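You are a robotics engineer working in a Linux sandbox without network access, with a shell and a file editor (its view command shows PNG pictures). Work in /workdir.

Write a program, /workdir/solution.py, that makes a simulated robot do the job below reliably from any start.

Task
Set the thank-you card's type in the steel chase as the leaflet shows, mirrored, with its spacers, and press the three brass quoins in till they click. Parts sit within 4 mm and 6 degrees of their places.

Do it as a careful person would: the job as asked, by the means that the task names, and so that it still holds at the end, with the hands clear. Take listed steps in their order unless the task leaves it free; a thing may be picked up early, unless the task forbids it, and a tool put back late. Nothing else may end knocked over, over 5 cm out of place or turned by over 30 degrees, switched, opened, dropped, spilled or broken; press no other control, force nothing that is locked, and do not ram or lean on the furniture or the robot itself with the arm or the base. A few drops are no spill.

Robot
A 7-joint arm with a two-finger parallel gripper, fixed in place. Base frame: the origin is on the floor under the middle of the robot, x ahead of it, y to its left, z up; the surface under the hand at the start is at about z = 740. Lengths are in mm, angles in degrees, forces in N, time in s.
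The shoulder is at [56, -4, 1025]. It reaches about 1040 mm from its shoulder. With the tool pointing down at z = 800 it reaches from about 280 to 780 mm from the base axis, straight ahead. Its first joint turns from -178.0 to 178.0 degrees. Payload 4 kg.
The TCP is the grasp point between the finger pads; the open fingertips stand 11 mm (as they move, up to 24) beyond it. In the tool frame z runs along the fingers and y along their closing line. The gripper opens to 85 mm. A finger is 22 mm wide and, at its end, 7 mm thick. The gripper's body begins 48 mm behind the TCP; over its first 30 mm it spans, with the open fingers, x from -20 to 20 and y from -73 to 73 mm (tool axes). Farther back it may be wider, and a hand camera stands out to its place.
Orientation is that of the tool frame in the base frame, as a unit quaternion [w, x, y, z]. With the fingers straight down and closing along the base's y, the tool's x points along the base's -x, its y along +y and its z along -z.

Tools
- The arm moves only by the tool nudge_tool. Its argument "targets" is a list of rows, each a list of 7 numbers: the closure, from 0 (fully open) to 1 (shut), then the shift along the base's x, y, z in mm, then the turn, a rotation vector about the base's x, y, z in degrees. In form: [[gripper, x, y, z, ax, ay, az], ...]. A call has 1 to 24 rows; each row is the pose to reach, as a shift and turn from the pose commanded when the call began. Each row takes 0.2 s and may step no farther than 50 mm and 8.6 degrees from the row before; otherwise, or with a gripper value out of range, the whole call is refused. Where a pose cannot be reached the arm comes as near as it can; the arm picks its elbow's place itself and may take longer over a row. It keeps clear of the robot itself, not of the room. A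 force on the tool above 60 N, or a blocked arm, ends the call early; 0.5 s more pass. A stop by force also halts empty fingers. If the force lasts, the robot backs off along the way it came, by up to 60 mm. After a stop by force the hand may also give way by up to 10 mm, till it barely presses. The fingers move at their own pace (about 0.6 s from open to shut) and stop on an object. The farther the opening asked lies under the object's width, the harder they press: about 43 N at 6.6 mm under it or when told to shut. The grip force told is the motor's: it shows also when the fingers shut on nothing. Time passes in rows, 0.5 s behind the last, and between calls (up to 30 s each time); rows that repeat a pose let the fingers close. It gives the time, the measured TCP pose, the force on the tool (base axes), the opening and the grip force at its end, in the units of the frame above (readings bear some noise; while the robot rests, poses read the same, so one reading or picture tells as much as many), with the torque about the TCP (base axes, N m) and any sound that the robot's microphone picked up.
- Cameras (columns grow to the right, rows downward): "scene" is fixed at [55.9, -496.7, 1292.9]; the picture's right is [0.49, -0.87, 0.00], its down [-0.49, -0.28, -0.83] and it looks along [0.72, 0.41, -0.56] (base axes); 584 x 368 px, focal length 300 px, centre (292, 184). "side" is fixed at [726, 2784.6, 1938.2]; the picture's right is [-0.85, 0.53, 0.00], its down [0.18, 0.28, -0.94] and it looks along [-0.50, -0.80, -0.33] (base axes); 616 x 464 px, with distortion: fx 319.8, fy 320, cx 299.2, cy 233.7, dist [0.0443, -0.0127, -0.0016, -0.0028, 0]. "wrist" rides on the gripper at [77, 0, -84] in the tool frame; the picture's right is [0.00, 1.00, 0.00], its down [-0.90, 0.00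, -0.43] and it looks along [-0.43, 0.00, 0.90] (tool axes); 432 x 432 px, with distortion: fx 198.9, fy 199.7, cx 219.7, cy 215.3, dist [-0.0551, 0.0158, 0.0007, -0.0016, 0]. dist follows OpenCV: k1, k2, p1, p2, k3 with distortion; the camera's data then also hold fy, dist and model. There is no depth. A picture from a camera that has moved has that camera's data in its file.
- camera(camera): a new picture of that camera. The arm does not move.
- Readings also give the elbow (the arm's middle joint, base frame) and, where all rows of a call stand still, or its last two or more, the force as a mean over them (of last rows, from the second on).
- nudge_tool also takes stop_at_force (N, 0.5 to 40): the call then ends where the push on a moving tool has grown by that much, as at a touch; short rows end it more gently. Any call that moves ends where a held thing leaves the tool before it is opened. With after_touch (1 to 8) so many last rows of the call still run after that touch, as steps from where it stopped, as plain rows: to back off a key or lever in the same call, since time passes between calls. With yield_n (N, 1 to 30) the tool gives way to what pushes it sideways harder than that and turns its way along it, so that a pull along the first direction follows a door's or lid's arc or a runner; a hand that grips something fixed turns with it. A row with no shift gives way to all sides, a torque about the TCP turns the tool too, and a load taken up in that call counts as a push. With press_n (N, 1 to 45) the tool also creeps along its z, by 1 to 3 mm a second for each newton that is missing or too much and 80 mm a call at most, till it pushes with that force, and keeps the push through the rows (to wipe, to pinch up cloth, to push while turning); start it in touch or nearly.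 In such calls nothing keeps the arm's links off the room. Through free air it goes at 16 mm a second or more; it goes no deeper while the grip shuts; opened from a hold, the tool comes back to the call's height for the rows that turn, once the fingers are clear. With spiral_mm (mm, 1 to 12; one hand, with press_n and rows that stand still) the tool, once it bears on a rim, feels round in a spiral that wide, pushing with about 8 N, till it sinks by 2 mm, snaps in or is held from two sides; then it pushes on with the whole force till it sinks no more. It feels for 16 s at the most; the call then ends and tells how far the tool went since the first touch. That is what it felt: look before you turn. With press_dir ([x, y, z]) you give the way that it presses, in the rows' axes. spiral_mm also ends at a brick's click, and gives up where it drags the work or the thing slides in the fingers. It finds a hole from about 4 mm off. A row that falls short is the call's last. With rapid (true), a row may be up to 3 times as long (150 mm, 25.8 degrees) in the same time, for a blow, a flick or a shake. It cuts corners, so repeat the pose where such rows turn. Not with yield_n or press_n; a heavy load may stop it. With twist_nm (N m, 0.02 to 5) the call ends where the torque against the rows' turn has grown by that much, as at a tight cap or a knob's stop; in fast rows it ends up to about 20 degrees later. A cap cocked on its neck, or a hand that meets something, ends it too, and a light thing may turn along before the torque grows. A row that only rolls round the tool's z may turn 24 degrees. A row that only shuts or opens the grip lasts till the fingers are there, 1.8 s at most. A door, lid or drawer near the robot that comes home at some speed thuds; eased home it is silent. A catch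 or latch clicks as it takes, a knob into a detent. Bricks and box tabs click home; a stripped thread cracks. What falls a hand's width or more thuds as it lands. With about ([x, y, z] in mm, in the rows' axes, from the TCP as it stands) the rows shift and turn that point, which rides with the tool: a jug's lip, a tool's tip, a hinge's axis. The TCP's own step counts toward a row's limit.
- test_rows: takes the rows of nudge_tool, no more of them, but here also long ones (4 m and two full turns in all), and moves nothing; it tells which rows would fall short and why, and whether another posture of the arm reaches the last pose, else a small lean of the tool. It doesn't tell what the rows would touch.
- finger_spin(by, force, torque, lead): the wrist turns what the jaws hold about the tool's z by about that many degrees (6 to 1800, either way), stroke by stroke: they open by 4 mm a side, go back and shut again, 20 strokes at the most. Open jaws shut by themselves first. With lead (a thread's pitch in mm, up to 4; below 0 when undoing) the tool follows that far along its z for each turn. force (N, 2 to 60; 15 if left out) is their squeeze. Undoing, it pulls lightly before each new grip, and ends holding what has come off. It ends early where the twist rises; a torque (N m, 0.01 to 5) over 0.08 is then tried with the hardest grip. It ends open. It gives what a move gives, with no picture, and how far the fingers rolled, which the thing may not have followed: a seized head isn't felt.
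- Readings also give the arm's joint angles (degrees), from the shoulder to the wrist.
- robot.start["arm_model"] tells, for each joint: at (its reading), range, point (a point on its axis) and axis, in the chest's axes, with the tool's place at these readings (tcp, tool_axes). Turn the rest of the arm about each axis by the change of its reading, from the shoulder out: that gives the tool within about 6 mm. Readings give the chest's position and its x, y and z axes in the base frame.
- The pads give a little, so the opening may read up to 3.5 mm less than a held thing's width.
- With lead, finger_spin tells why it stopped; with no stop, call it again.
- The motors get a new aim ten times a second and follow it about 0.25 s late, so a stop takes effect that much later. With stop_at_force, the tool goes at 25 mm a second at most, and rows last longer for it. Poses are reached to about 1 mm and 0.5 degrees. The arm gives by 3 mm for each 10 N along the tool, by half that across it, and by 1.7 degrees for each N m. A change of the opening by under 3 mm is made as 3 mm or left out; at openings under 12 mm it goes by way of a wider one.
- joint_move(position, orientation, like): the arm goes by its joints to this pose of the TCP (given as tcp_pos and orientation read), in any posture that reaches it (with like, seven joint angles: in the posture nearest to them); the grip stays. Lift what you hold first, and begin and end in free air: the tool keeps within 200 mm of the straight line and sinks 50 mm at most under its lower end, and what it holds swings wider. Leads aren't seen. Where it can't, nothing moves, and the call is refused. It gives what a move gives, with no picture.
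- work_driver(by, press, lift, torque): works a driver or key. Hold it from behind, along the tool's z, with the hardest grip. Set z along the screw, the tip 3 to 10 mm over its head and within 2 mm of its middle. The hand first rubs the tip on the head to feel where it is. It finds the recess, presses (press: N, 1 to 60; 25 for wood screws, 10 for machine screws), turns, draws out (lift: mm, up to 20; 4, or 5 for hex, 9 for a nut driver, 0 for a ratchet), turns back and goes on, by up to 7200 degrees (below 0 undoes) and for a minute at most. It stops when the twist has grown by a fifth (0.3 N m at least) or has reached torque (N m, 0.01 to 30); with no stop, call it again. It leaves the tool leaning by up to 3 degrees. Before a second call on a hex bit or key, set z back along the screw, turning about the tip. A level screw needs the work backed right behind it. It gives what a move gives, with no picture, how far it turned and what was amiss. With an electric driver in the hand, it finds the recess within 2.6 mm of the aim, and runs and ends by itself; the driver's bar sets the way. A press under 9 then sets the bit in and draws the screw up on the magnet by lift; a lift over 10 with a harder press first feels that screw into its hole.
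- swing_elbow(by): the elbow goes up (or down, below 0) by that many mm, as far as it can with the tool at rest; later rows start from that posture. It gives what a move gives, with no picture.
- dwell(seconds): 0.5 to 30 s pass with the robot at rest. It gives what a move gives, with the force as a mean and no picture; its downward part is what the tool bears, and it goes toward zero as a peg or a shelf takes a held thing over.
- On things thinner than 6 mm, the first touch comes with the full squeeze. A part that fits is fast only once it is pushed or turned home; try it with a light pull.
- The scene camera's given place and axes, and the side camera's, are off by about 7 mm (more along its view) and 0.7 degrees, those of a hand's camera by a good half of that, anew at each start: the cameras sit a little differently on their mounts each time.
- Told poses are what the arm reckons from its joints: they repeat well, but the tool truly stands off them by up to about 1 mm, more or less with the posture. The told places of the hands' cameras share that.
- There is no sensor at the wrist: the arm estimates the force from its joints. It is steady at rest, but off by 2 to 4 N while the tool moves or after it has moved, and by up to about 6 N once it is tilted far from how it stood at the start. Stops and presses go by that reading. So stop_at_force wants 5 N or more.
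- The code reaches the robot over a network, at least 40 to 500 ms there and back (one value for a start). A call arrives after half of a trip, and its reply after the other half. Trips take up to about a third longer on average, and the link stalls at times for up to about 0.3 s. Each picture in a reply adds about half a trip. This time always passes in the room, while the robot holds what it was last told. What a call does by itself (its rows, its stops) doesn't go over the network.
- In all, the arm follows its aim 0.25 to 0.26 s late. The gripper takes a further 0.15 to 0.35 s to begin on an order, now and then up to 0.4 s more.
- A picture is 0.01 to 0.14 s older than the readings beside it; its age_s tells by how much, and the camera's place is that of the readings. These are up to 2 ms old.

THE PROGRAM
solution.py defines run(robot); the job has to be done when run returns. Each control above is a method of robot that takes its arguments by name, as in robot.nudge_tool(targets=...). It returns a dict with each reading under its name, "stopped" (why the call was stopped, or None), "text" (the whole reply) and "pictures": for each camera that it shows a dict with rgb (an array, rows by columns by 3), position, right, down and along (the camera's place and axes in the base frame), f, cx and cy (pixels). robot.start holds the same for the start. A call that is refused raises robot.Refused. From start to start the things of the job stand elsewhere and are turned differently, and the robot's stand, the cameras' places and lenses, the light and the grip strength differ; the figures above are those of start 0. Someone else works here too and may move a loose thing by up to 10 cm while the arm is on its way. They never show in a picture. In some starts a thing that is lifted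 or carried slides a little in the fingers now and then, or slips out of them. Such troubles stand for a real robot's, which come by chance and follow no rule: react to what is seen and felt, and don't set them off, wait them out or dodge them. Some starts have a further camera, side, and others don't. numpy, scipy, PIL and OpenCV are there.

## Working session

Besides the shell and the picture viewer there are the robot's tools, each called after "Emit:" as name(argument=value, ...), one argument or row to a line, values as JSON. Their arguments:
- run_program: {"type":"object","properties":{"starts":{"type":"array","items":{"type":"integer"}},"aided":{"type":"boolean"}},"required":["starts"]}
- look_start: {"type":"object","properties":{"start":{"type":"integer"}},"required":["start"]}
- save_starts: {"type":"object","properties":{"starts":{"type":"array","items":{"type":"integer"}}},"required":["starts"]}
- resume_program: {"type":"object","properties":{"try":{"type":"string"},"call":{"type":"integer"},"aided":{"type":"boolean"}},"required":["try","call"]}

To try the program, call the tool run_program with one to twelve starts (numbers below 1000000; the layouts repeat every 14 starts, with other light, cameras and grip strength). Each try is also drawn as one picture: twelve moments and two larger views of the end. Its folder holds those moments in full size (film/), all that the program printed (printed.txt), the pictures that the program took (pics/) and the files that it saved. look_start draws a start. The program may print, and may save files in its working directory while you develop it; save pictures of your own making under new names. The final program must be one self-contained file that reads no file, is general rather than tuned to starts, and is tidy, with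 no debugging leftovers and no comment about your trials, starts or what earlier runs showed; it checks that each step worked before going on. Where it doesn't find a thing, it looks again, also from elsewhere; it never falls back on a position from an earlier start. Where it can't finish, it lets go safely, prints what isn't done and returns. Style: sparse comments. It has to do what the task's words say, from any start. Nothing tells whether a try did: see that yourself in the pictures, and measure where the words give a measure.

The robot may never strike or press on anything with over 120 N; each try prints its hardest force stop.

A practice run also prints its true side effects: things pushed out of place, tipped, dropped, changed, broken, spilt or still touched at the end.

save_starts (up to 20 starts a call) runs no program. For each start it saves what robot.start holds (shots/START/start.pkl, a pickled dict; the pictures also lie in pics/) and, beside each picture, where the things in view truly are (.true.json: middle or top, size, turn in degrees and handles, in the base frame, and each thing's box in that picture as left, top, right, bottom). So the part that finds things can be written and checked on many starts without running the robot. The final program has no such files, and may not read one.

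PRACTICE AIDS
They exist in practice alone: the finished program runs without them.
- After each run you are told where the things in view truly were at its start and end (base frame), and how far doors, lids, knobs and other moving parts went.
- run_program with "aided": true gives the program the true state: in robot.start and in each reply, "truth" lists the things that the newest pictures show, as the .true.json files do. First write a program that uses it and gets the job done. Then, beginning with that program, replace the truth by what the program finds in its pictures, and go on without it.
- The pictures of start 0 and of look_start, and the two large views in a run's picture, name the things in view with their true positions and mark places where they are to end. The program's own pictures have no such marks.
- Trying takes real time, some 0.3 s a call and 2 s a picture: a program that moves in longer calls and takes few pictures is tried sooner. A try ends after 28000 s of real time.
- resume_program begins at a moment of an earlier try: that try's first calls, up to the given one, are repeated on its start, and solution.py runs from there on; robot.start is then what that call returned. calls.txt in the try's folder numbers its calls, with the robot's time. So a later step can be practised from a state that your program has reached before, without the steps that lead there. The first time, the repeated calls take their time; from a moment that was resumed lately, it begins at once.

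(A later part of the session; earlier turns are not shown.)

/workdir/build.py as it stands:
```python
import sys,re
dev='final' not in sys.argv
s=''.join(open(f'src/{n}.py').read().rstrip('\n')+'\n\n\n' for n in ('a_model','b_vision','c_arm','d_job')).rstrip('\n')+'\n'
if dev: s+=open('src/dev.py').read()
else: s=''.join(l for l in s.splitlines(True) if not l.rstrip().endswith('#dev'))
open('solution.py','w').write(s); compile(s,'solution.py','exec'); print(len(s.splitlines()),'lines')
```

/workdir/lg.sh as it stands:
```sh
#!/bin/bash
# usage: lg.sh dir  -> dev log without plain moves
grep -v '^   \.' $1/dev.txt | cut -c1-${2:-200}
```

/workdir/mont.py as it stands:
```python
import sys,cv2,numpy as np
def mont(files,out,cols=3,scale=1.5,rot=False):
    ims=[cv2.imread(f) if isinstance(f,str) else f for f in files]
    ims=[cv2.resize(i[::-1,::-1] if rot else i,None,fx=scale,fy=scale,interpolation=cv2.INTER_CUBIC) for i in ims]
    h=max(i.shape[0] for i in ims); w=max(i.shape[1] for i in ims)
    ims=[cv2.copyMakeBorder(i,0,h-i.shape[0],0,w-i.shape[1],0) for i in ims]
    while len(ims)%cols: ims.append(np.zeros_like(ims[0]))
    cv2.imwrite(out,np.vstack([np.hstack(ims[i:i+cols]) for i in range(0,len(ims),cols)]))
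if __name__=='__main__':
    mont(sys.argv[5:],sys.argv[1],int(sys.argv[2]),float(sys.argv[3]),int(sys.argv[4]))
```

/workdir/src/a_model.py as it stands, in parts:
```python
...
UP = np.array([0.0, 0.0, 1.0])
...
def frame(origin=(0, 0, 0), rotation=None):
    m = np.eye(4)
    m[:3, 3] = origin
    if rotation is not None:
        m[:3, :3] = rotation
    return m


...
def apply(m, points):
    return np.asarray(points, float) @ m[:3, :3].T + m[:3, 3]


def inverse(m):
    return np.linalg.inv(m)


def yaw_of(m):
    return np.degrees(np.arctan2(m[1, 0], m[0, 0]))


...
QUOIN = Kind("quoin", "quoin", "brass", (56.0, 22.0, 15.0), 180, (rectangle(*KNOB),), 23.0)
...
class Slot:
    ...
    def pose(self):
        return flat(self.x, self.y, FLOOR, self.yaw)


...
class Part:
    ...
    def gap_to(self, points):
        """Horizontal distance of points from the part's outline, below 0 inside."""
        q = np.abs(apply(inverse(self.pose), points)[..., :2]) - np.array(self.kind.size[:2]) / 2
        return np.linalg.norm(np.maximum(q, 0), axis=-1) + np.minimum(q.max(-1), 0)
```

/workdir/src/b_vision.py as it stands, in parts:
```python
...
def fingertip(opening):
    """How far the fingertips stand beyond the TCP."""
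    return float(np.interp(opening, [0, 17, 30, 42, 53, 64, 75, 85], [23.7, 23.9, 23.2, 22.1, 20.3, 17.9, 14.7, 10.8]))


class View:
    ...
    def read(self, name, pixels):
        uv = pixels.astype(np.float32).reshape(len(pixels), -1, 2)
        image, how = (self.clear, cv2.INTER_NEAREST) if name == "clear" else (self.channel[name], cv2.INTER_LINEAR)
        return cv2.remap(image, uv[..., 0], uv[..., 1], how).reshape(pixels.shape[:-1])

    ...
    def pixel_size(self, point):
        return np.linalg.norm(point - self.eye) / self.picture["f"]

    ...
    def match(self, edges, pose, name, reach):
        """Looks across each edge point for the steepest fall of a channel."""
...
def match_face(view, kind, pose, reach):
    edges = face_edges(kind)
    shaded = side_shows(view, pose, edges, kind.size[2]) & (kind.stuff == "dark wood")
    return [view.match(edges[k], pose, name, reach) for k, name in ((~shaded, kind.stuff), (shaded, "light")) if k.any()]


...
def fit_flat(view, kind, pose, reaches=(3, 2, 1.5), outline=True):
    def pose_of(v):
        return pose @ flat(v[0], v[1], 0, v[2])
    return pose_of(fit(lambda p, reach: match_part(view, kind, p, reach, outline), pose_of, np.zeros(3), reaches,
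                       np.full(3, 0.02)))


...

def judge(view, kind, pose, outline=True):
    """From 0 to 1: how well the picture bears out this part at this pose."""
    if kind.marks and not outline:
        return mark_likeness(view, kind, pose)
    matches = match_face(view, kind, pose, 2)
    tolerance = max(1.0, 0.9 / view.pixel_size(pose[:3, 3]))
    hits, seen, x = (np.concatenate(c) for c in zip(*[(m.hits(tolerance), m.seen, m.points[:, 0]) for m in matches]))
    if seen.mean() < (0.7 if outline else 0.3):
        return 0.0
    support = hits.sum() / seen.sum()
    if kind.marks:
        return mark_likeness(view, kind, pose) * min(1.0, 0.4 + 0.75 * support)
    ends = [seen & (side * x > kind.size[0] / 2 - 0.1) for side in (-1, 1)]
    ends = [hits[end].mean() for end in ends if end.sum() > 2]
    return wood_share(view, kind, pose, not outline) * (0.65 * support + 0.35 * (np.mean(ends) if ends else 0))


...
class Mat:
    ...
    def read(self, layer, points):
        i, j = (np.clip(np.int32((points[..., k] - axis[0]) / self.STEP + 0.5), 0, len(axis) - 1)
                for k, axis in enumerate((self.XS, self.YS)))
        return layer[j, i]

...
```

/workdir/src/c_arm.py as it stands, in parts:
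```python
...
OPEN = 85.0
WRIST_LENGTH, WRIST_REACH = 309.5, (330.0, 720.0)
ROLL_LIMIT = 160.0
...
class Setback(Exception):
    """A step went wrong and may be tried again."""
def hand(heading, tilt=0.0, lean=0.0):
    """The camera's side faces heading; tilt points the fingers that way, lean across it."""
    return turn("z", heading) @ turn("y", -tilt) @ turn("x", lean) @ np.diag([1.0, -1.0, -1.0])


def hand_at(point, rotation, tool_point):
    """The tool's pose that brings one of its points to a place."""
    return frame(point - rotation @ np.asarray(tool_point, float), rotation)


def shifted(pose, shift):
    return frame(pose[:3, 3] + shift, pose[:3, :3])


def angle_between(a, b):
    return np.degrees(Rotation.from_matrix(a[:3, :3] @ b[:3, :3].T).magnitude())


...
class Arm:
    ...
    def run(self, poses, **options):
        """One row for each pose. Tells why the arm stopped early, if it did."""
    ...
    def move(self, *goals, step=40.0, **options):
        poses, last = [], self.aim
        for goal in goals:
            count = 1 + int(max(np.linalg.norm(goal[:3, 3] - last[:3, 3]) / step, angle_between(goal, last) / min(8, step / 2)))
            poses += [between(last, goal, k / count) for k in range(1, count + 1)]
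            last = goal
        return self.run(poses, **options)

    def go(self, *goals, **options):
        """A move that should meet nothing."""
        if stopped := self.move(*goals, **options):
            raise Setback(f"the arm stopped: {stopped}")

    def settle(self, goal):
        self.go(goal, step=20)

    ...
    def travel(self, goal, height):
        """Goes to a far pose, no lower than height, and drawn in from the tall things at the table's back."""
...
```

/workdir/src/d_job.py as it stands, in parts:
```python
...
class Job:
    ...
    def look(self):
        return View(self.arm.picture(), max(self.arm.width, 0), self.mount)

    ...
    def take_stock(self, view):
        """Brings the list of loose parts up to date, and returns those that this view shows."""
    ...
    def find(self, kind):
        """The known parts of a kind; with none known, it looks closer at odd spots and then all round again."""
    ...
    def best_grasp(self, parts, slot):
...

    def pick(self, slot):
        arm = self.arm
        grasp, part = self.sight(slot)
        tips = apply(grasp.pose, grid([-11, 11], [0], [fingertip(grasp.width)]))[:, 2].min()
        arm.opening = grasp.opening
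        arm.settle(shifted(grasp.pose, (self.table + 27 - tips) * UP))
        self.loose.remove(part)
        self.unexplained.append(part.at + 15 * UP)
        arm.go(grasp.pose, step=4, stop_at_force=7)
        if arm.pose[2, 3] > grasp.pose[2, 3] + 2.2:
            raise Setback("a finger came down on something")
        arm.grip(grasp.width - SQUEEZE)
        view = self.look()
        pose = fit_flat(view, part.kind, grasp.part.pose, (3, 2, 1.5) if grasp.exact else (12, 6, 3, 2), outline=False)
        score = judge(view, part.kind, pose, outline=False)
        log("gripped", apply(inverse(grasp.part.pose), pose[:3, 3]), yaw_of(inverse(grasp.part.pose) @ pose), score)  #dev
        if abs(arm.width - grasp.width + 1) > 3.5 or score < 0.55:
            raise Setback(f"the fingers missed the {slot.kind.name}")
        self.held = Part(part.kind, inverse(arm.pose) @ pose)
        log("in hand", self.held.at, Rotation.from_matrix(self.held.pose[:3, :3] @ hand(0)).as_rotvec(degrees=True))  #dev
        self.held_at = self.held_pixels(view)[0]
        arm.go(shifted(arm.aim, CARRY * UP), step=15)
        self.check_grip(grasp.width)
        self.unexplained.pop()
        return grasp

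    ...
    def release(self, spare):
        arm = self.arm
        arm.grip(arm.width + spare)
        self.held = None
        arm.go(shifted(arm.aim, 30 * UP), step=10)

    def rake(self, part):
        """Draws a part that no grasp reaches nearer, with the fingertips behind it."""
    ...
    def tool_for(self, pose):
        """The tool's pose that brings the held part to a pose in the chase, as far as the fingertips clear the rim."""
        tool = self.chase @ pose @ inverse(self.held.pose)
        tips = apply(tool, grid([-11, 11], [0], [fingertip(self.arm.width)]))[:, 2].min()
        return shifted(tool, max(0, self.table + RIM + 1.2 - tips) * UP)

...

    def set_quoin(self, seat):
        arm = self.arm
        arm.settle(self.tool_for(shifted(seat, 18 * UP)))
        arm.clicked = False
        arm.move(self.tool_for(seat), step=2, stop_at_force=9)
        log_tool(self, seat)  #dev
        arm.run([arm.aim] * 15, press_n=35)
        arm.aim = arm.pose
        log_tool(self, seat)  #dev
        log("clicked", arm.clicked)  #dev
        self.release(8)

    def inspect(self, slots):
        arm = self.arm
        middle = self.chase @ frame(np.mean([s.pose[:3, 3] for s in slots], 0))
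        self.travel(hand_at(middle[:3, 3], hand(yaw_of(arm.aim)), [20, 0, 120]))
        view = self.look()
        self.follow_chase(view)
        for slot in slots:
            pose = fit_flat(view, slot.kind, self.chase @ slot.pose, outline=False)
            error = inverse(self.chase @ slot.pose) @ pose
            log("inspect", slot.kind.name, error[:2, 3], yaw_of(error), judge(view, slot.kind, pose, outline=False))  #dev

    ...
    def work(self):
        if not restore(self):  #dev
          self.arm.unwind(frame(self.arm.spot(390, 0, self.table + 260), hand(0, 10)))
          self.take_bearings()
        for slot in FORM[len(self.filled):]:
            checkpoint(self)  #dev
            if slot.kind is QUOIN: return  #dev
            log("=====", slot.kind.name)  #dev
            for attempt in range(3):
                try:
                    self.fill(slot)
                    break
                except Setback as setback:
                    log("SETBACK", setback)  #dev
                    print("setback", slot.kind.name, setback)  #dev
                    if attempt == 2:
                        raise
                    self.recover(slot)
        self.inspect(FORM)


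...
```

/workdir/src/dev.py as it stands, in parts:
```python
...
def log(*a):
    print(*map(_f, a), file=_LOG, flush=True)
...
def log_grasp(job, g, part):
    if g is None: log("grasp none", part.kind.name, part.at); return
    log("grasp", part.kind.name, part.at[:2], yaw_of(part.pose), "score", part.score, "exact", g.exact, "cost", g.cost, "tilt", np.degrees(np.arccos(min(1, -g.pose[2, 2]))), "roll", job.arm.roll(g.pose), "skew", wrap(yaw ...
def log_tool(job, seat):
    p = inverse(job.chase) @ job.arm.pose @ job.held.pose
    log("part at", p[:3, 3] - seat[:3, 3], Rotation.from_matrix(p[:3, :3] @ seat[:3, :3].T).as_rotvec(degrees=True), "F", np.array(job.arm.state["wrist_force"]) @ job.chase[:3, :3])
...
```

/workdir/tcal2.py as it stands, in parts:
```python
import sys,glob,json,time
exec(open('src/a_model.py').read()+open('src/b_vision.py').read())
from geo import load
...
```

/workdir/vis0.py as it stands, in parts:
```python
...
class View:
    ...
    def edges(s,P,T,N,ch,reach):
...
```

```bash
cd /workdir && python3 - <<'EOF'
def sub(path, old, new):
    s=open(path).read(); assert s.count(old)==1, (path, old, s.count(old)); open(path,'w').write(s.replace(old,new))
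def cut(path, a, b, new):
    s=open(path).read(); i=s.index(a); j=s.index(b,i) if b else len(s); open(path,'w').write(s[:i]+new+s[j:])
open('ed.py','w').write('''def sub(path, old, new):
    s=open(path).read(); assert s.count(old)==1, (path, old, s.count(old)); open(path,'w').write(s.replace(old,new))
def cut(path, a, b, new):
    s=open(path).read(); i=s.index(a); j=s.index(b,i) if b else len(s); open(path,'w').write(s[:i]+new+s[j:])
M,V,A,J,D=[f'src/{n}.py' for n in ('a_model','b_vision','c_arm','d_job','dev')]
''')
V,A,J='src/b_vision.py','src/c_arm.py','src/d_job.py'
sub(A,'(330.0, 720.0)','(275.0, 720.0)')
sub(J,'            if slot.kind is QUOIN: return  #dev\n','')
cut(J,'    def set_quoin(','    def inspect(','''    def set_quoin(self, seat):
        arm = self.arm
        arm.settle(self.tool_for(shifted(seat, 22 * UP)))
        arm.clicked = False
        arm.move(self.tool_for(seat), step=2, stop_at_force=9)
        log_tool(self, seat)  #dev
        self.release(5)
        self.look()
        arm.opening = 0
        knob = apply(self.chase @ seat, 23 * UP)
        rot = hand(yaw_of(arm.aim))
        arm.go(hand_at(knob + 18 * UP, rot, fingertip(0) * UP))
        arm.run([arm.aim] * 3)
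        for h in (12, 9, 7, 6, 5, 4, 3, 2, 1, 0, -1, -2, -3, -4, -5, -6, -7, -8, -10, -12):
            goal = hand_at(knob + h * UP, rot, fingertip(0) * UP)
            arm.run([goal] * 3)
            log("press", h, arm.pose[2, 3] - fingertip(0) - knob[2], arm.state["wrist_force"], arm.clicked)
            if abs(arm.state["wrist_force"][2]) > 40: break
        arm.go(hand_at(knob + 30 * UP, rot, fingertip(0) * UP), step=10)

''')
EOF
echo /workdir/runs/016_start14/ck15.pkl > resume.txt; python3 build.py
```

```text
1400 lines
```

Emit:
resume_program(
  try="016_start14",
  call=382,
)

```text
start 14: the program ran to its end; ended at 690 s after 38 calls; force stops 0; side effects: none; picture: runs/017_start14/film.png
truly, at the start (base frame, mm): steel chase middle [446.0, 35.0, 749.0], turned -41.0 degrees; wide dark spacer middle [750.0, -139.0, 747.0], turned 110.0 degrees; narrow dark spacer middle [592.0, -192.0, 747.0], turned 4.0 degrees; wide pale spacer middle [547.0, -511.0, 747.0], turned -32.0 degrees; letter t type middle [560.0, 488.0, 752.0], turned -46.0 degrees; letter h type middle [625.0, 246.0, 752.0], turned -108.0 degrees; letter a type middle [696.0, 74.0, 752.0], turned -14.0 degrees; letter n type middle [620.0, 375.0, 752.0], turned -11.0 degrees; letter k type middle [762.0, 79.0, 752.0], turned 93.0 degrees; narrow pale spacer middle [608.0, -272.0, 747.0], turned 4.0 degrees; heart ornament middle [472.0, 318.0, 752.0], turned 144.0 degrees; letter y type middle [659.0, -96.0, 752.0], turned 155.0 degrees; letter o type middle [750.0, 171.0, 752.0], turned -109.0 degrees; letter u type middle [785.0, 379.0, 752.0], turned -134.0 degrees; heart ornament middle [732.0, 279.0, 752.0], turned 90.0 degrees; narrow pale spacer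 middle [553.0, -357.0, 747.0], turned -22.0 degrees
truly, at the end (base frame, mm): steel chase middle [446.0, 35.0, 749.0], turned -40.0 degrees; wide dark spacer middle [377.0, 96.0, 751.0], turned -130.0 degrees; narrow dark spacer middle [508.0, -15.0, 751.0], turned 50.0 degrees; wide pale spacer middle [487.0, 90.0, 751.0], turned -40.0 degrees; letter t type middle [509.0, 21.0, 756.0], turned -41.0 degrees; letter h type middle [486.0, 40.0, 756.0], turned 139.0 degrees; letter a type middle [462.0, 61.0, 756.0], turned -41.0 degrees; letter n type middle [438.0, 81.0, 756.0], turned -41.0 degrees; letter k type middle [416.0, 100.0, 756.0], turned -41.0 degrees; narrow pale spacer middle [443.0, 38.0, 751.0], turned -41.0 degrees; heart ornament middle [378.0, 55.0, 756.0], turned -41.0 degrees; letter y type middle [446.0, -3.0, 756.0], turned -40.0 degrees; letter o type middle [422.0, 17.0, 756.0], turned 139.0 degrees; letter u type middle [400.0, 37.0, 756.0], turned -41.0 degrees; heart ornament middle [469.0, -24.0, 756.0], turned -41.0 degrees; narrow pale spacer middle [404.0, -7.0, 751.0], turned -41.0 degrees
setback quoin no hold on the quoin
setback quoin no hold on the quoin
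setback quoin no hold on the quoin
Not done: no hold on the quoin
```

```bash
cd /workdir; head -12 runs/017_start14/dev.txt | cut -c1-170; P=runs/017_start14/pics; F=$(ls $P/*wrist.png | tail -4); python3 mont.py v/a.png 3 1.3 0 $(echo $F | cut -d' ' -f1-2) $(ls runs/016_start5/pics/*wrist.png | sed -n '92p')
```

```text
   . checkpoint ck15 595.3
===== quoin
grasp quoin [693.89 -452.67] 138.15 score 0.88 exact False cost 31.75 tilt 15 roll -6.28 skew 0 open 36 room 65.26
   . 599.3 16  [682.8 -442.7 841.6] err [0 -0.7 0.2] 0.51 F [-3.4 -0.2 2.5] w 36.4 0.1 j [-31 64 12 38 -10 64 -3] 
   . pic [0.14 -0.48 0.82] [0.31 0.24 0.2]
grasp quoin [782.35 -365.67] 45.43 score 0.93 exact False cost 31.16 tilt 25 roll -17.68 skew 0 open 70 room 56.59
   . 603.8 11  [761 -344.6 833.9] err [0.6 -0.1 0.2] 0.74 F [-3.1 -1.5 1.9] w 70.6 0.1 j [-16 62 19 50 -10 47 -17] 
   . pic [0.49 -0.55 0.38] [0.48 0.27 0.29]
grasp quoin [694.18 -453.11] 138.59 score 0.94 exact False cost 27 tilt 15 roll -5.82 skew 0 open 36 room 64.8
   . 609.7 11  [683 -443.3 841.6] err [-0.1 -0.6 0.4] 0.54 F [-2.1 -1 1.5] w 36.4 0.1 j [-32 64 11 38 -10 64 -3] 
   . pic [0.92 -0.33 0.8] [0.32 0.2 0.18]
grasp quoin [782.54 -365.51] 45.37 score 0.95 exact False cost 31.17 tilt 25 roll -17.76 skew 0 open 70 room 56.97
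```

View /workdir/v/a.png

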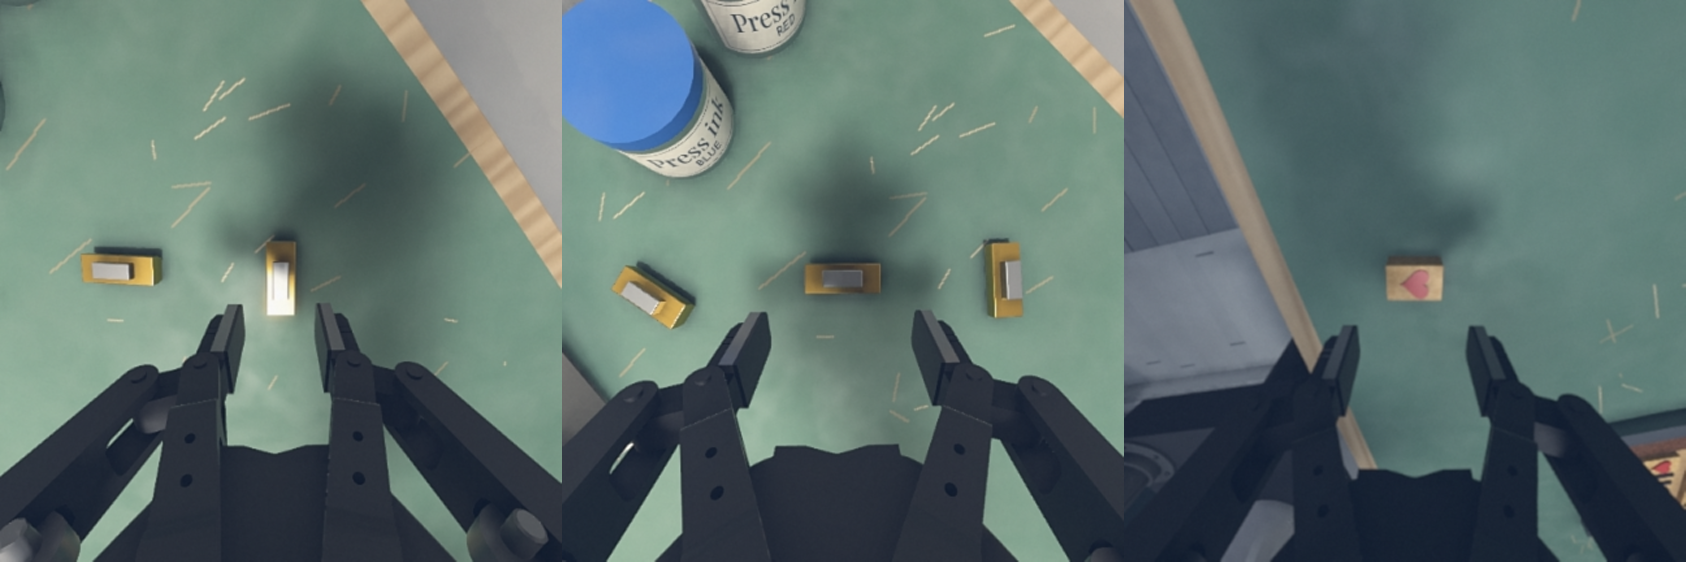

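```bash
cd /workdir && python3 - <<'EOF'
from ed import *
sub(V,'''    return [view.match(edges[k], pose, name, reach) for k, name in ((~shaded, kind.stuff), (shaded, "light")) if k.any()]''',
'''    plain = "dark wood" if kind.stuff == "dark wood" else "pale wood"
    return [view.match(edges[k], pose, name, reach) for k, name in ((~shaded, plain), (shaded, "light")) if k.any()]''')
sub(V,'''def judge(view, kind, pose, outline=True):''','''def outline_support(view, kind, pose):
    """The share of the face's outline that is in sight, and how much of that shows as an edge; the ends count extra."""
    matches = match_face(view, kind, pose, 2)
    tolerance = max(1.0, 0.9 / view.pixel_size(pose[:3, 3]))
    hits, seen, x = (np.concatenate(c) for c in zip(*[(m.hits(tolerance), m.seen, m.points[:, 0]) for m in matches]))
    ends = [seen & (side * x > kind.size[0] / 2 - 0.1) for side in (-1, 1)]
    ends = [hits[end].mean() for end in ends if end.sum() > 2]
    return seen.mean(), 0.65 * hits.sum() / max(1, seen.sum()) + 0.35 * (np.mean(ends) if ends else 0)


def judge(view, kind, pose, outline=True):''')
cut(J,'''        arm = self.arm
        for _ in range(6):
            grasp, part = self.best_grasp''','    def pick(','''        arm, chosen = self.arm, None
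        for _ in range(6):
            grasp, part = self.best_grasp([chosen] if chosen else self.find(slot.kind), slot)
            log_grasp(self, grasp, part)  #dev
            if grasp is None:
                self.rake(part)
                chosen = None
                continue
            before = grasp.pose @ frame(-75 * UP)
            if chosen and np.linalg.norm(before[:3, 3] - arm.aim[:3, 3]) < 12 and angle_between(before, arm.aim) < 8:
                return grasp, part
            arm.opening = grasp.opening
            self.travel(before)
            view = self.look()
            self.take_stock(view)
            self.loose = [p for p in self.loose if p.gap_to(part.at) > 0]
            pose = fit_flat(view, part.kind, part.pose, (7, 4, 2, 1.5))
            seen, support = outline_support(view, part.kind, pose)
            log("track", apply(inverse(part.pose), pose[:3, 3]), seen, support, judge(view, part.kind, pose))  #dev
            chosen = Part(part.kind, pose, 1.0) if seen > 0.5 and support > 0.7 else None
            if chosen:
                self.loose.append(chosen)
            else:
                self.unexplained.append(part.at + 15 * UP)
        raise Setback(f"no hold on the {slot.kind.name}")

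''')
sub(J,'''        score = judge(view, part.kind, pose, outline=False)
''','''        score = judge(view, part.kind, pose, outline=False)
        log("   support", outline_support(view, part.kind, pose))  #dev
        if part.kind is QUOIN: score = 1  #dev
''')
EOF
python3 build.py
```

```text
1422 lines
```

Emit:
resume_program(
  try="016_start14",
  call=382,
)

```text
start 14: the program ran to its end; ended at 816 s after 161 calls; force stops 0; side effects: none; picture: runs/018_start14/film.png
truly, at the start (base frame, mm): steel chase middle [446.0, 35.0, 749.0], turned -41.0 degrees; wide dark spacer middle [750.0, -139.0, 747.0], turned 110.0 degrees; narrow dark spacer middle [592.0, -192.0, 747.0], turned 4.0 degrees; wide pale spacer middle [547.0, -511.0, 747.0], turned -32.0 degrees; letter t type middle [560.0, 488.0, 752.0], turned -46.0 degrees; letter h type middle [625.0, 246.0, 752.0], turned -108.0 degrees; letter a type middle [696.0, 74.0, 752.0], turned -14.0 degrees; letter n type middle [620.0, 375.0, 752.0], turned -11.0 degrees; letter k type middle [762.0, 79.0, 752.0], turned 93.0 degrees; narrow pale spacer middle [608.0, -272.0, 747.0], turned 4.0 degrees; heart ornament middle [472.0, 318.0, 752.0], turned 144.0 degrees; letter y type middle [659.0, -96.0, 752.0], turned 155.0 degrees; letter o type middle [750.0, 171.0, 752.0], turned -109.0 degrees; letter u type middle [785.0, 379.0, 752.0], turned -134.0 degrees; heart ornament middle [732.0, 279.0, 752.0], turned 90.0 degrees; narrow pale spacer middle [553.0, -357.0, 747.0], turned -22.0 degrees
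truly, at the end (base frame, mm): steel chase middle [446.0, 35.0, 749.0], turned -40.0 degrees; wide dark spacer middle [377.0, 96.0, 751.0], turned -130.0 degrees; narrow dark spacer middle [508.0, -15.0, 751.0], turned 50.0 degrees; wide pale spacer middle [487.0, 90.0, 751.0], turned -40.0 degrees; letter t type middle [509.0, 21.0, 756.0], turned -41.0 degrees; letter h type middle [486.0, 40.0, 756.0], turned 140.0 degrees; letter a type middle [462.0, 61.0, 756.0], turned -40.0 degrees; letter n type middle [438.0, 81.0, 756.0], turned -40.0 degrees; letter k type middle [416.0, 100.0, 756.0], turned -40.0 degrees; narrow pale spacer middle [443.0, 38.0, 751.0], turned -40.0 degrees; heart ornament middle [378.0, 55.0, 756.0], turned -41.0 degrees; letter y type middle [446.0, -3.0, 756.0], turned -40.0 degrees; letter o type middle [422.0, 17.0, 756.0], turned 139.0 degrees; letter u type middle [400.0, 37.0, 756.0], turned -41.0 degrees; heart ornament middle [470.0, -24.0, 756.0], turned -41.0 degrees; narrow pale spacer middle [405.0, -7.0, 751.0], turned -41.0 degrees
```

```bash
cd /workdir; ./lg.sh runs/018_start14 140 | grep -v -e ^follow -e '^in hand' | awk '/^press/{printf "%s | ", substr($0,7); next} {print}' | cut -c1-900; grep -n -i -E "sound|click" runs/018_start14/dev.txt | cut -c1-220; ls runs/018_start14/pics | grep png | tail -14 | tr '\n' ' '
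```

```text
===== quoin
grasp quoin [693.89 -452.67] 138.15 score 0.88 exact False cost 31.75 tilt 15 roll -6.28 skew 0 open 36 room 65.26
track [-0.42 0.25 0] 1 0.95 0.53
grasp quoin [694.03 -453.14] 137.55 score 1 exact False cost 26.22 tilt 15 roll -6.85 skew 0 open 36 room 65.3
   support [0.29 1]
gripped [0.09 -0.67 0] 1.27 1
grasp quoin [624.49 -380.36] 146.98 score 0.8 exact True cost 2.59 tilt 0 roll 0.96 skew 0 open 36 room 100
track [0.16 0.69 0] 1 1 0.71
grasp quoin [623.98 -380.85] 146.42 score 1 exact True cost 2.81 tilt 0 roll 0.45 skew 0 open 36 room 100
   support [0.37 1]
gripped [-0.33 0.22 0] 0.18 1
held quoin 0.28 0.16
part at [0.32 0.47 11.58] [0.25 0.32 0.06] F [-1.04 -4.17 0]
12 12.36 [-2.4 -0.6 2.2] False | 9 9.36 [-3.2 -3.1 2.6] False | 7 6.96 [-2.2 -1.1 1.7] False | 6 6.16 [-0.7 -1.1 0.8] False | 5 5.26 [-2.7 -1.1 -0.5] False | 4 4.46 [-1.8 0.1 0.9] False | 3 3.16 [-2.5 -0.8 0.9] False | 2 2.26 [-2.9 -2.2 2.4] False | 1 1.26 [-2 -1.8 1.1] False | 0 0.96 [-2.2 -1 2.8] False | -1 0.86 [-2.9 -0.9 6.4] False | -2 0.76 [-3.5 -1 9] False | -3 0.76 [-3.3 -0.9 9.1] False | -4 0.86 [-3.9 -0.9 11.8] False | -5 0.76 [-4.2 -0.8 14.4] False | -6 0.76 [-2.9 -0.3 16.6] False | -7 0.66 [-3.3 -0.5 19.1] False | -8 -0.24 [-5.4 -0.9 21.2] False | -10 -0.24 [-5.9 -1.2 25.9] False | -12 -0.24 [-6.8 -1.4 31.3] False | inspect quoin [-0.26 0.22] -0.1 0.53
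===== quoin
grasp quoin [781.88 -365.36] 45.55 score 0.97 exact False cost 35.82 tilt 25 roll -17.57 skew 0 open 70 room 71.27
track [0.02 -0.64 0] 1 1 0.88
grasp quoin [782.35 -365.79] 45.7 score 1 exact False cost 30.25 tilt 25 roll -17.4 skew 0 open 70 room 70.61
   support [0.71 0.39]
gripped [8 -0.07 0] -0.19 1
grasp quoin [671.78 -297.76] 23.7 score 0.8 exact True cost 4.3 tilt 0 roll 49.66 skew 0 open 36 room 100
track [-7.91 -0.51 0] 1 1 0.91
grasp quoin [664.74 -301.41] 23.66 score 1 exact True cost 3.26 tilt 0 roll 50.16 skew 0 open 36 room 100
   support [0.37 1]
gripped [-0.44 -1.19 0] -0.12 1
held quoin 0.65 0.23
part at [0.3 0.39 10.87] [-0.08 0.55 0.14] F [-3.16 -3.08 -0.8]
12 12.36 [-1.7 -2.1 1.4] False | 9 9.06 [-2.8 -1.7 0.8] False | 7 7.26 [-2.8 -3 0.6] False | 6 6.26 [-1.8 -1.4 1.1] False | 5 5.16 [-3 -2.2 -0.1] False | 4 4.06 [-2.4 -1.3 1.2] False | 3 3.06 [-2 -0.8 1.1] False | 2 2.16 [-3.2 -0.9 0.9] False | 1 1.26 [-4 -0.8 0.5] False | 0 1.06 [-2.4 -2.4 2.8] False | -1 0.96 [-3.1 -2 6] False | -2 0.86 [-3.8 -2.2 8.4] False | -3 0.76 [-4.2 -2.2 10.8] False | -4 0.76 [-3.9 -2.2 10.8] False | -5 0.66 [-3.6 -1.2 12.9] False | -6 0.66 [-5 -2.2 15.8] False | -7 0.66 [-3 -2.1 17.6] False | -8 0.56 [-3.4 -2.1 20] False | -10 -0.24 [-4.6 -1.3 22.9] False | -12 -0.24 [-7.1 -0.8 28.3] False | inspect quoin [-0.24 0.43] -1.43 0.65
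===== quoin
grasp quoin [876.26 -252.17] 12.22 score 0.95 exact False cost 39.9 tilt 35 roll 29.54 skew 0 open 36 room 48
track [-0.11 0.53 0] 1 1 0.97
grasp quoin [876.05 -251.67] 12.28 score 1 exact False cost 34.39 tilt 35 roll 29.57 skew 0 open 36 room 48
   support [0.35 0.74]
gripped [0.1 -1.82 0] 1.37 1
grasp quoin [707.53 -209.97] 23.27 score 0.8 exact True cost 3.54 tilt 0 roll 41.24 skew 0 open 36 room 26.36
track [0.48 0.19 0] 1 1 0.89
grasp quoin [707.9 -209.61] 21.59 score 1 exact True cost 3.44 tilt 0 roll 39.52 skew 0 open 36 room 23.18
   support [0.37 1]
gripped [-0.12 -1.13 0] -0 1
held quoin 0.44 0.84
part at [0.45 0.21 11.07] [-0.43 0.2 0.23] F [-0.77 -3.41 -0.5]
12 11.96 [-3.8 -1.7 3.1] False | 9 9.16 [-2.5 -1.7 1.2] False | 7 7.16 [-3 -2.1 1.3] False | 6 5.96 [-3.9 -3.1 2.8] False | 5 5.06 [-3.7 -1.7 1.8] False | 4 4.06 [-3 -0.5 1.9] False | 3 3.16 [-3.1 -1.5 1.9] False | 2 2.16 [-3.7 -1.6 1.2] False | 1 0.96 [-3.8 -3 2] False | 0 0.76 [-2.4 -2.1 3.8] False | -1 0.66 [-3.3 -2.1 6.3] False | -2 0.66 [-3.9 -2.1 8.4] False | -3 0.66 [-3.7 -2.1 8.3] False | -4 0.56 [-4.2 -2.1 10.3] False | -5 0.56 [-5 -2.2 12.5] False | -6 0.56 [-3.8 -2 13.6] False | -7 0.46 [-4.3 -2 15.7] False | -8 0.46 [-4.8 -2 17.8] False | -10 -0.44 [-6 -0.7 20] False | -12 -0.44 [-7.8 -1.3 24.1] False | inspect quoin [0.17 0.55] -0.94 0.78
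inspect wide dark spacer [0.16 0.38] -0.11 0.81
inspect wide pale spacer [-0.35 -0.27] 0.02 0.77
inspect K [-0.3 0.24] -0.3 0.98
inspect N [-0.11 0.3] -0.51 0.98
inspect A [-0.34 0.41] -0.02 0.99
inspect H [-0.69 0.3] -0.02 0.98
inspect T [-0.99 0.25] -0.22 0.99
inspect narrow pale spacer [-0.39 1.07] -0.12 0.74
inspect heart [-0.62 0.95] -0.49 0.94
inspect U [-0.87 0.39] -0.13 0.99
inspect O [-1.03 0.52] -0.14 0.99
inspect Y [-0.88 0.42] 0.1 0.99
inspect heart [-0.77 0.6] 0.51 0.95
inspect narrow pale spacer [-0.34 1.4] -0.22 0.69
inspect narrow dark spacer [0.54 0.83] 0.01 0.69
inspect quoin [-0 0.28] -1.44 0.97
inspect quoin [-0.42 0.37] -1.99 0.95
inspect quoin [0.02 0.98] -0.56 0.94
486_wrist.png 495_wrist.png 500_wrist.png 504_wrist.png 509_wrist.png 535_wrist.png 537_wrist.png 541_wrist.png 550_wrist.png 555_wrist.png 559_wrist.png 564_wrist.png 590_wrist.png 592_wrist.png 
```

View /workdir/v/a.png

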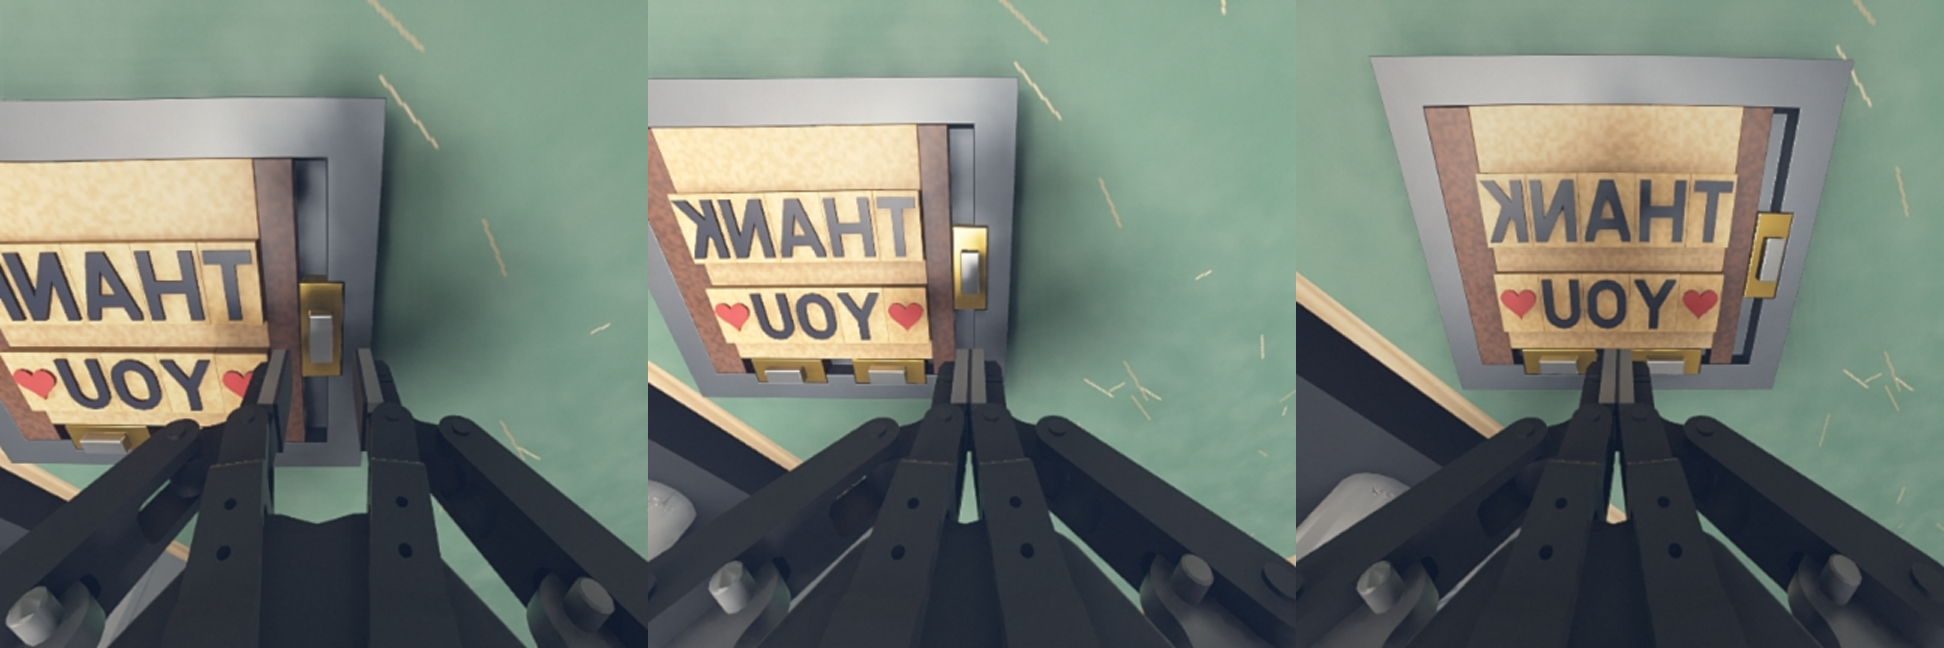

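```bash
cd /workdir && grep -h -o "heard:.*" runs/*/dev.txt | sort | uniq -c; grep -h -o "stopped in row.*" runs/*/dev.txt | sed 's/row [0-9]*/row N/' | cut -c1-200 | sort | uniq -c; grep -B2 -A6 "left the tool" runs/016_start3/dev.txt | cut -c1-170; ./lg.sh runs/016_start5 150 | sed -n '/wide pale spacer$/,/=== K/p'
```

```text
      3 heard: snap
     43 stopped in row N: the force on the tool changed by as much as was asked; the commanded pose now lies on the row's line, as far along as the tool got
      1 stopped in row N: the force on the tool changed by as much as was asked; the commanded pose now lies on the row's line, as far along as the tool got [678.7 -39.7 782.6]
      1 stopped in row N: the force on the tool changed by as much as was asked; the commanded pose now lies on the row's line, as far along as the tool got [687.5 48.4 780.5]
      1 stopped in row N: the force on the tool changed by as much as was asked; the commanded pose now lies on the row's line, as far along as the tool got ae 0.0 [-32.0, 38.1, -2.0, 116.4, 3.0, 25.6, 27.7] 
      1 stopped in row N: the force on the tool changed by as much as was asked; the commanded pose now lies on the row's line, as far along as the tool got ae 0.0 [-32.0, 38.9, -1.9, 116.4, 3.0, 24.7, 27.7] 
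      1 stopped in row N: the force on the tool changed by as much as was asked; the commanded pose now lies on the row's line, as far along as the tool got ae 0.0 [-32.1, 38.2, -2.0, 116.6, 3.0, 25.3, 27.8] 
      1 stopped in row N: the force on the tool changed by as much as was asked; the commanded pose now lies on the row's line, as far along as the tool got ae 0.11 [-31.9, 39.8, -1.8, 116.7, 3.0, 23.6, 27.7]
      1 stopped in row N: the force on the tool changed by as much as was asked; the commanded pose now lies on the row's line, as far along as the tool got ae 0.11 [-32.1, 38.0, -2.0, 116.4, 3.0, 25.6, 27.7]
      1 stopped in row N: the force on the tool changed by as much as was asked; the commanded pose now lies on the row's line, as far along as the tool got ae 0.11 [-32.1, 38.0, -2.0, 116.5, 3.0, 25.5, 27.7]
      1 stopped in row N: the force on the tool changed by as much as was asked; the commanded pose now lies on the row's line, as far along as the tool got ae 0.12 [10.2, 36.9, 7.3, 117.8, -10.0, 25.9, -36.3
      1 stopped in row N: the force on the tool changed by as much as was asked; the commanded pose now lies on the row's line, as far along as the tool got ae 0.28 [23.9, 56.1, 0.6, 65.1, -0.3, 58.9, -23.5] 
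      8 stopped in row N: the force on the tool changed by as much as was asked; the commanded pose now lies on the row's line, as far along as the tool got"]
     12 stopped in row N: the held thing left the tool; the commanded pose is now the measured one
      1 stopped in row N: the held thing left the tool; the commanded pose is now the measured one [575.9 37.3 800.9]
      1 stopped in row N: the held thing left the tool; the commanded pose is now the measured one [660.8 159.7 814]
      1 stopped in row N: the held thing left the tool; the commanded pose is now the measured one [685.5 -87 801]
      1 stopped in row N: the held thing left the tool; the commanded pose is now the measured one [696.1 74.6 813.6]
in hand [-0.38 0.33 32.61] [0.4 0.01 179.65]
   . 395.2 3  [414.9 272.9 810.6] err [0 0.1 0.5] 0.37 F [-0.4 -1.3 -1.1] w 42 38.2 j [2 53 -59 103 54 58 -56] 
   . 396.8 8  [516.6 10.4 811.2] err [-20.7 112 0.9] 10.65 F [-1.1 -1.2 0.8] w 35.1 0 j [-19 52 -58 102 52 57 -48] stopped in row 6: the held thing left the tool; the com
SETBACK the arm stopped: stopped in row 6: the held thing left the tool; the commanded pose is now the measured one
   . 398.4 5  [495.9 122.4 852.1] err [0 -0.1 0.3] 0 F [-0.2 -1.4 0.7] w 35.1 0.2 j [-20 49 -60 100 47 61 -44] 
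grasp heart [582.89 155.59] -58.43 score 0.97 exact True cost 8.3 tilt 0 roll 105.02 skew 0 open 56 room 37.17
   . 401.9 14  [582.9 155.6 847.6] err [-0.5 0.6 -0.4] 0.32 F [-1.9 -1.8 -0.2] w 56.1 0 j [-16 67 -77 80 65 82 62] 
   . pic [0.26 -0.57 0] [-0.04 0.01 -0.06]
grasp heart [462.53 215.58] -161.45 score 0.98 exact True cost 3.74 tilt 0 roll -9.6 skew 0 open 56 room 75.28
   . 407 13  [462.5 215.6 847.6] err [-0.5 0.1 0.5] 0.12 F [-0.6 -1.3 -0.5] w 56.4 0.2 j [-7 50 -61 100 49 62 -52] 
===== wide pale spacer
grasp wide pale spacer [570.39 -484.8] 15.15 score 1 exact True cost 10.48 tilt 0 roll 58.68 skew 0 open 48 room 48.7
grasp wide pale spacer [570.41 -484.5] 15.1 score 1 exact True cost 5.09 tilt 0 roll 58.62 skew 0 open 48 room 48.59
SETBACK the arm stopped: stopped in row 6: the force on the tool changed by as much as was asked; the commanded pose now lies on the row's line, as fa
grasp wide pale spacer [629.31 -496.01] 15.82 score 1 exact False cost 31.41 tilt 15 roll 56.59 skew 0 open 48 room 85.74
grasp wide pale spacer [628.52 -496.25] 15.74 score 1 exact False cost 29.52 tilt 15 roll 56.56 skew 0 open 48 room 85.4
gripped [-0.3 1.25 0] 0.3 0.94
in hand [-12.15 0.17 25.79] [-0.14 -15.03 -0.51]
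grasp wide pale spacer [565.33 -454.66] -1.42 score 0.8 exact True cost 4.88 tilt 0 roll 40.56 skew 0 open 48 room 18.28
grasp wide pale spacer [565.62 -454.34] 178.45 score 1 exact True cost 5.09 tilt 0 roll 40.4 skew 0 open 48 room 17.88
gripped [0.28 -0.79 0] -0.18 0.96
in hand [-0.07 0.21 27.36] [0.36 -0.13 -180]
held wide pale spacer 0.3 0.97
follow [0.42 -0.05 0] 0.04 0.99
part at [-0.52 -4.01 12.1] [0.06 -0.11 -0.18] F [3.6 -0.15 -0.1]
part at [-0.66 0.29 11.2] [-0.02 -0.18 -0.02] F [5.09 -2.41 1.4]
follow [-0.33 0.32 0] -0.01 0.99
inspect wide pale spacer [-0.31 -0.13] 0.03 1
===== K
```

View /workdir/runs/018_start14/film.png

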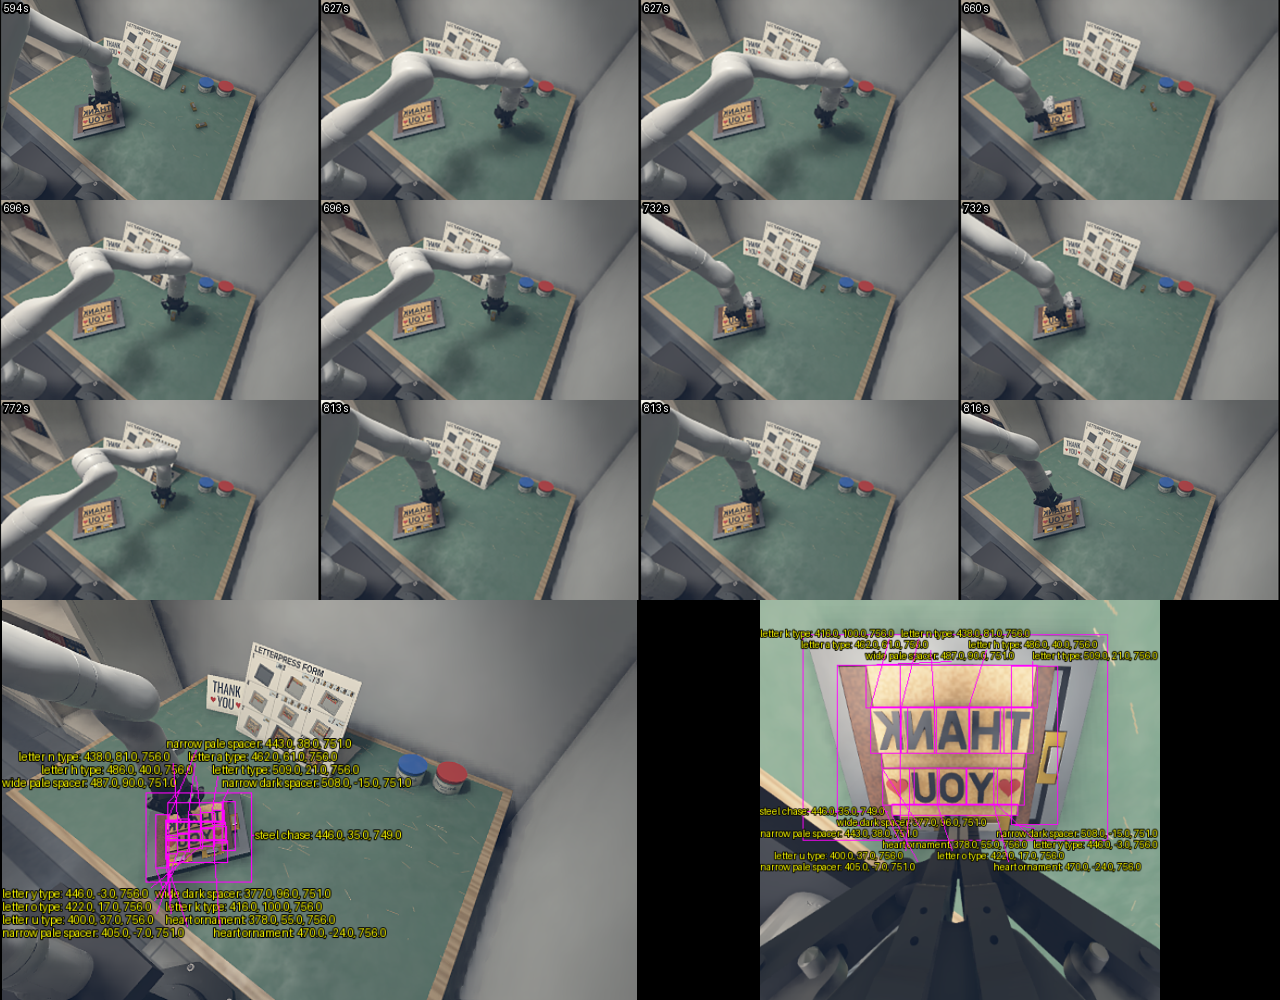

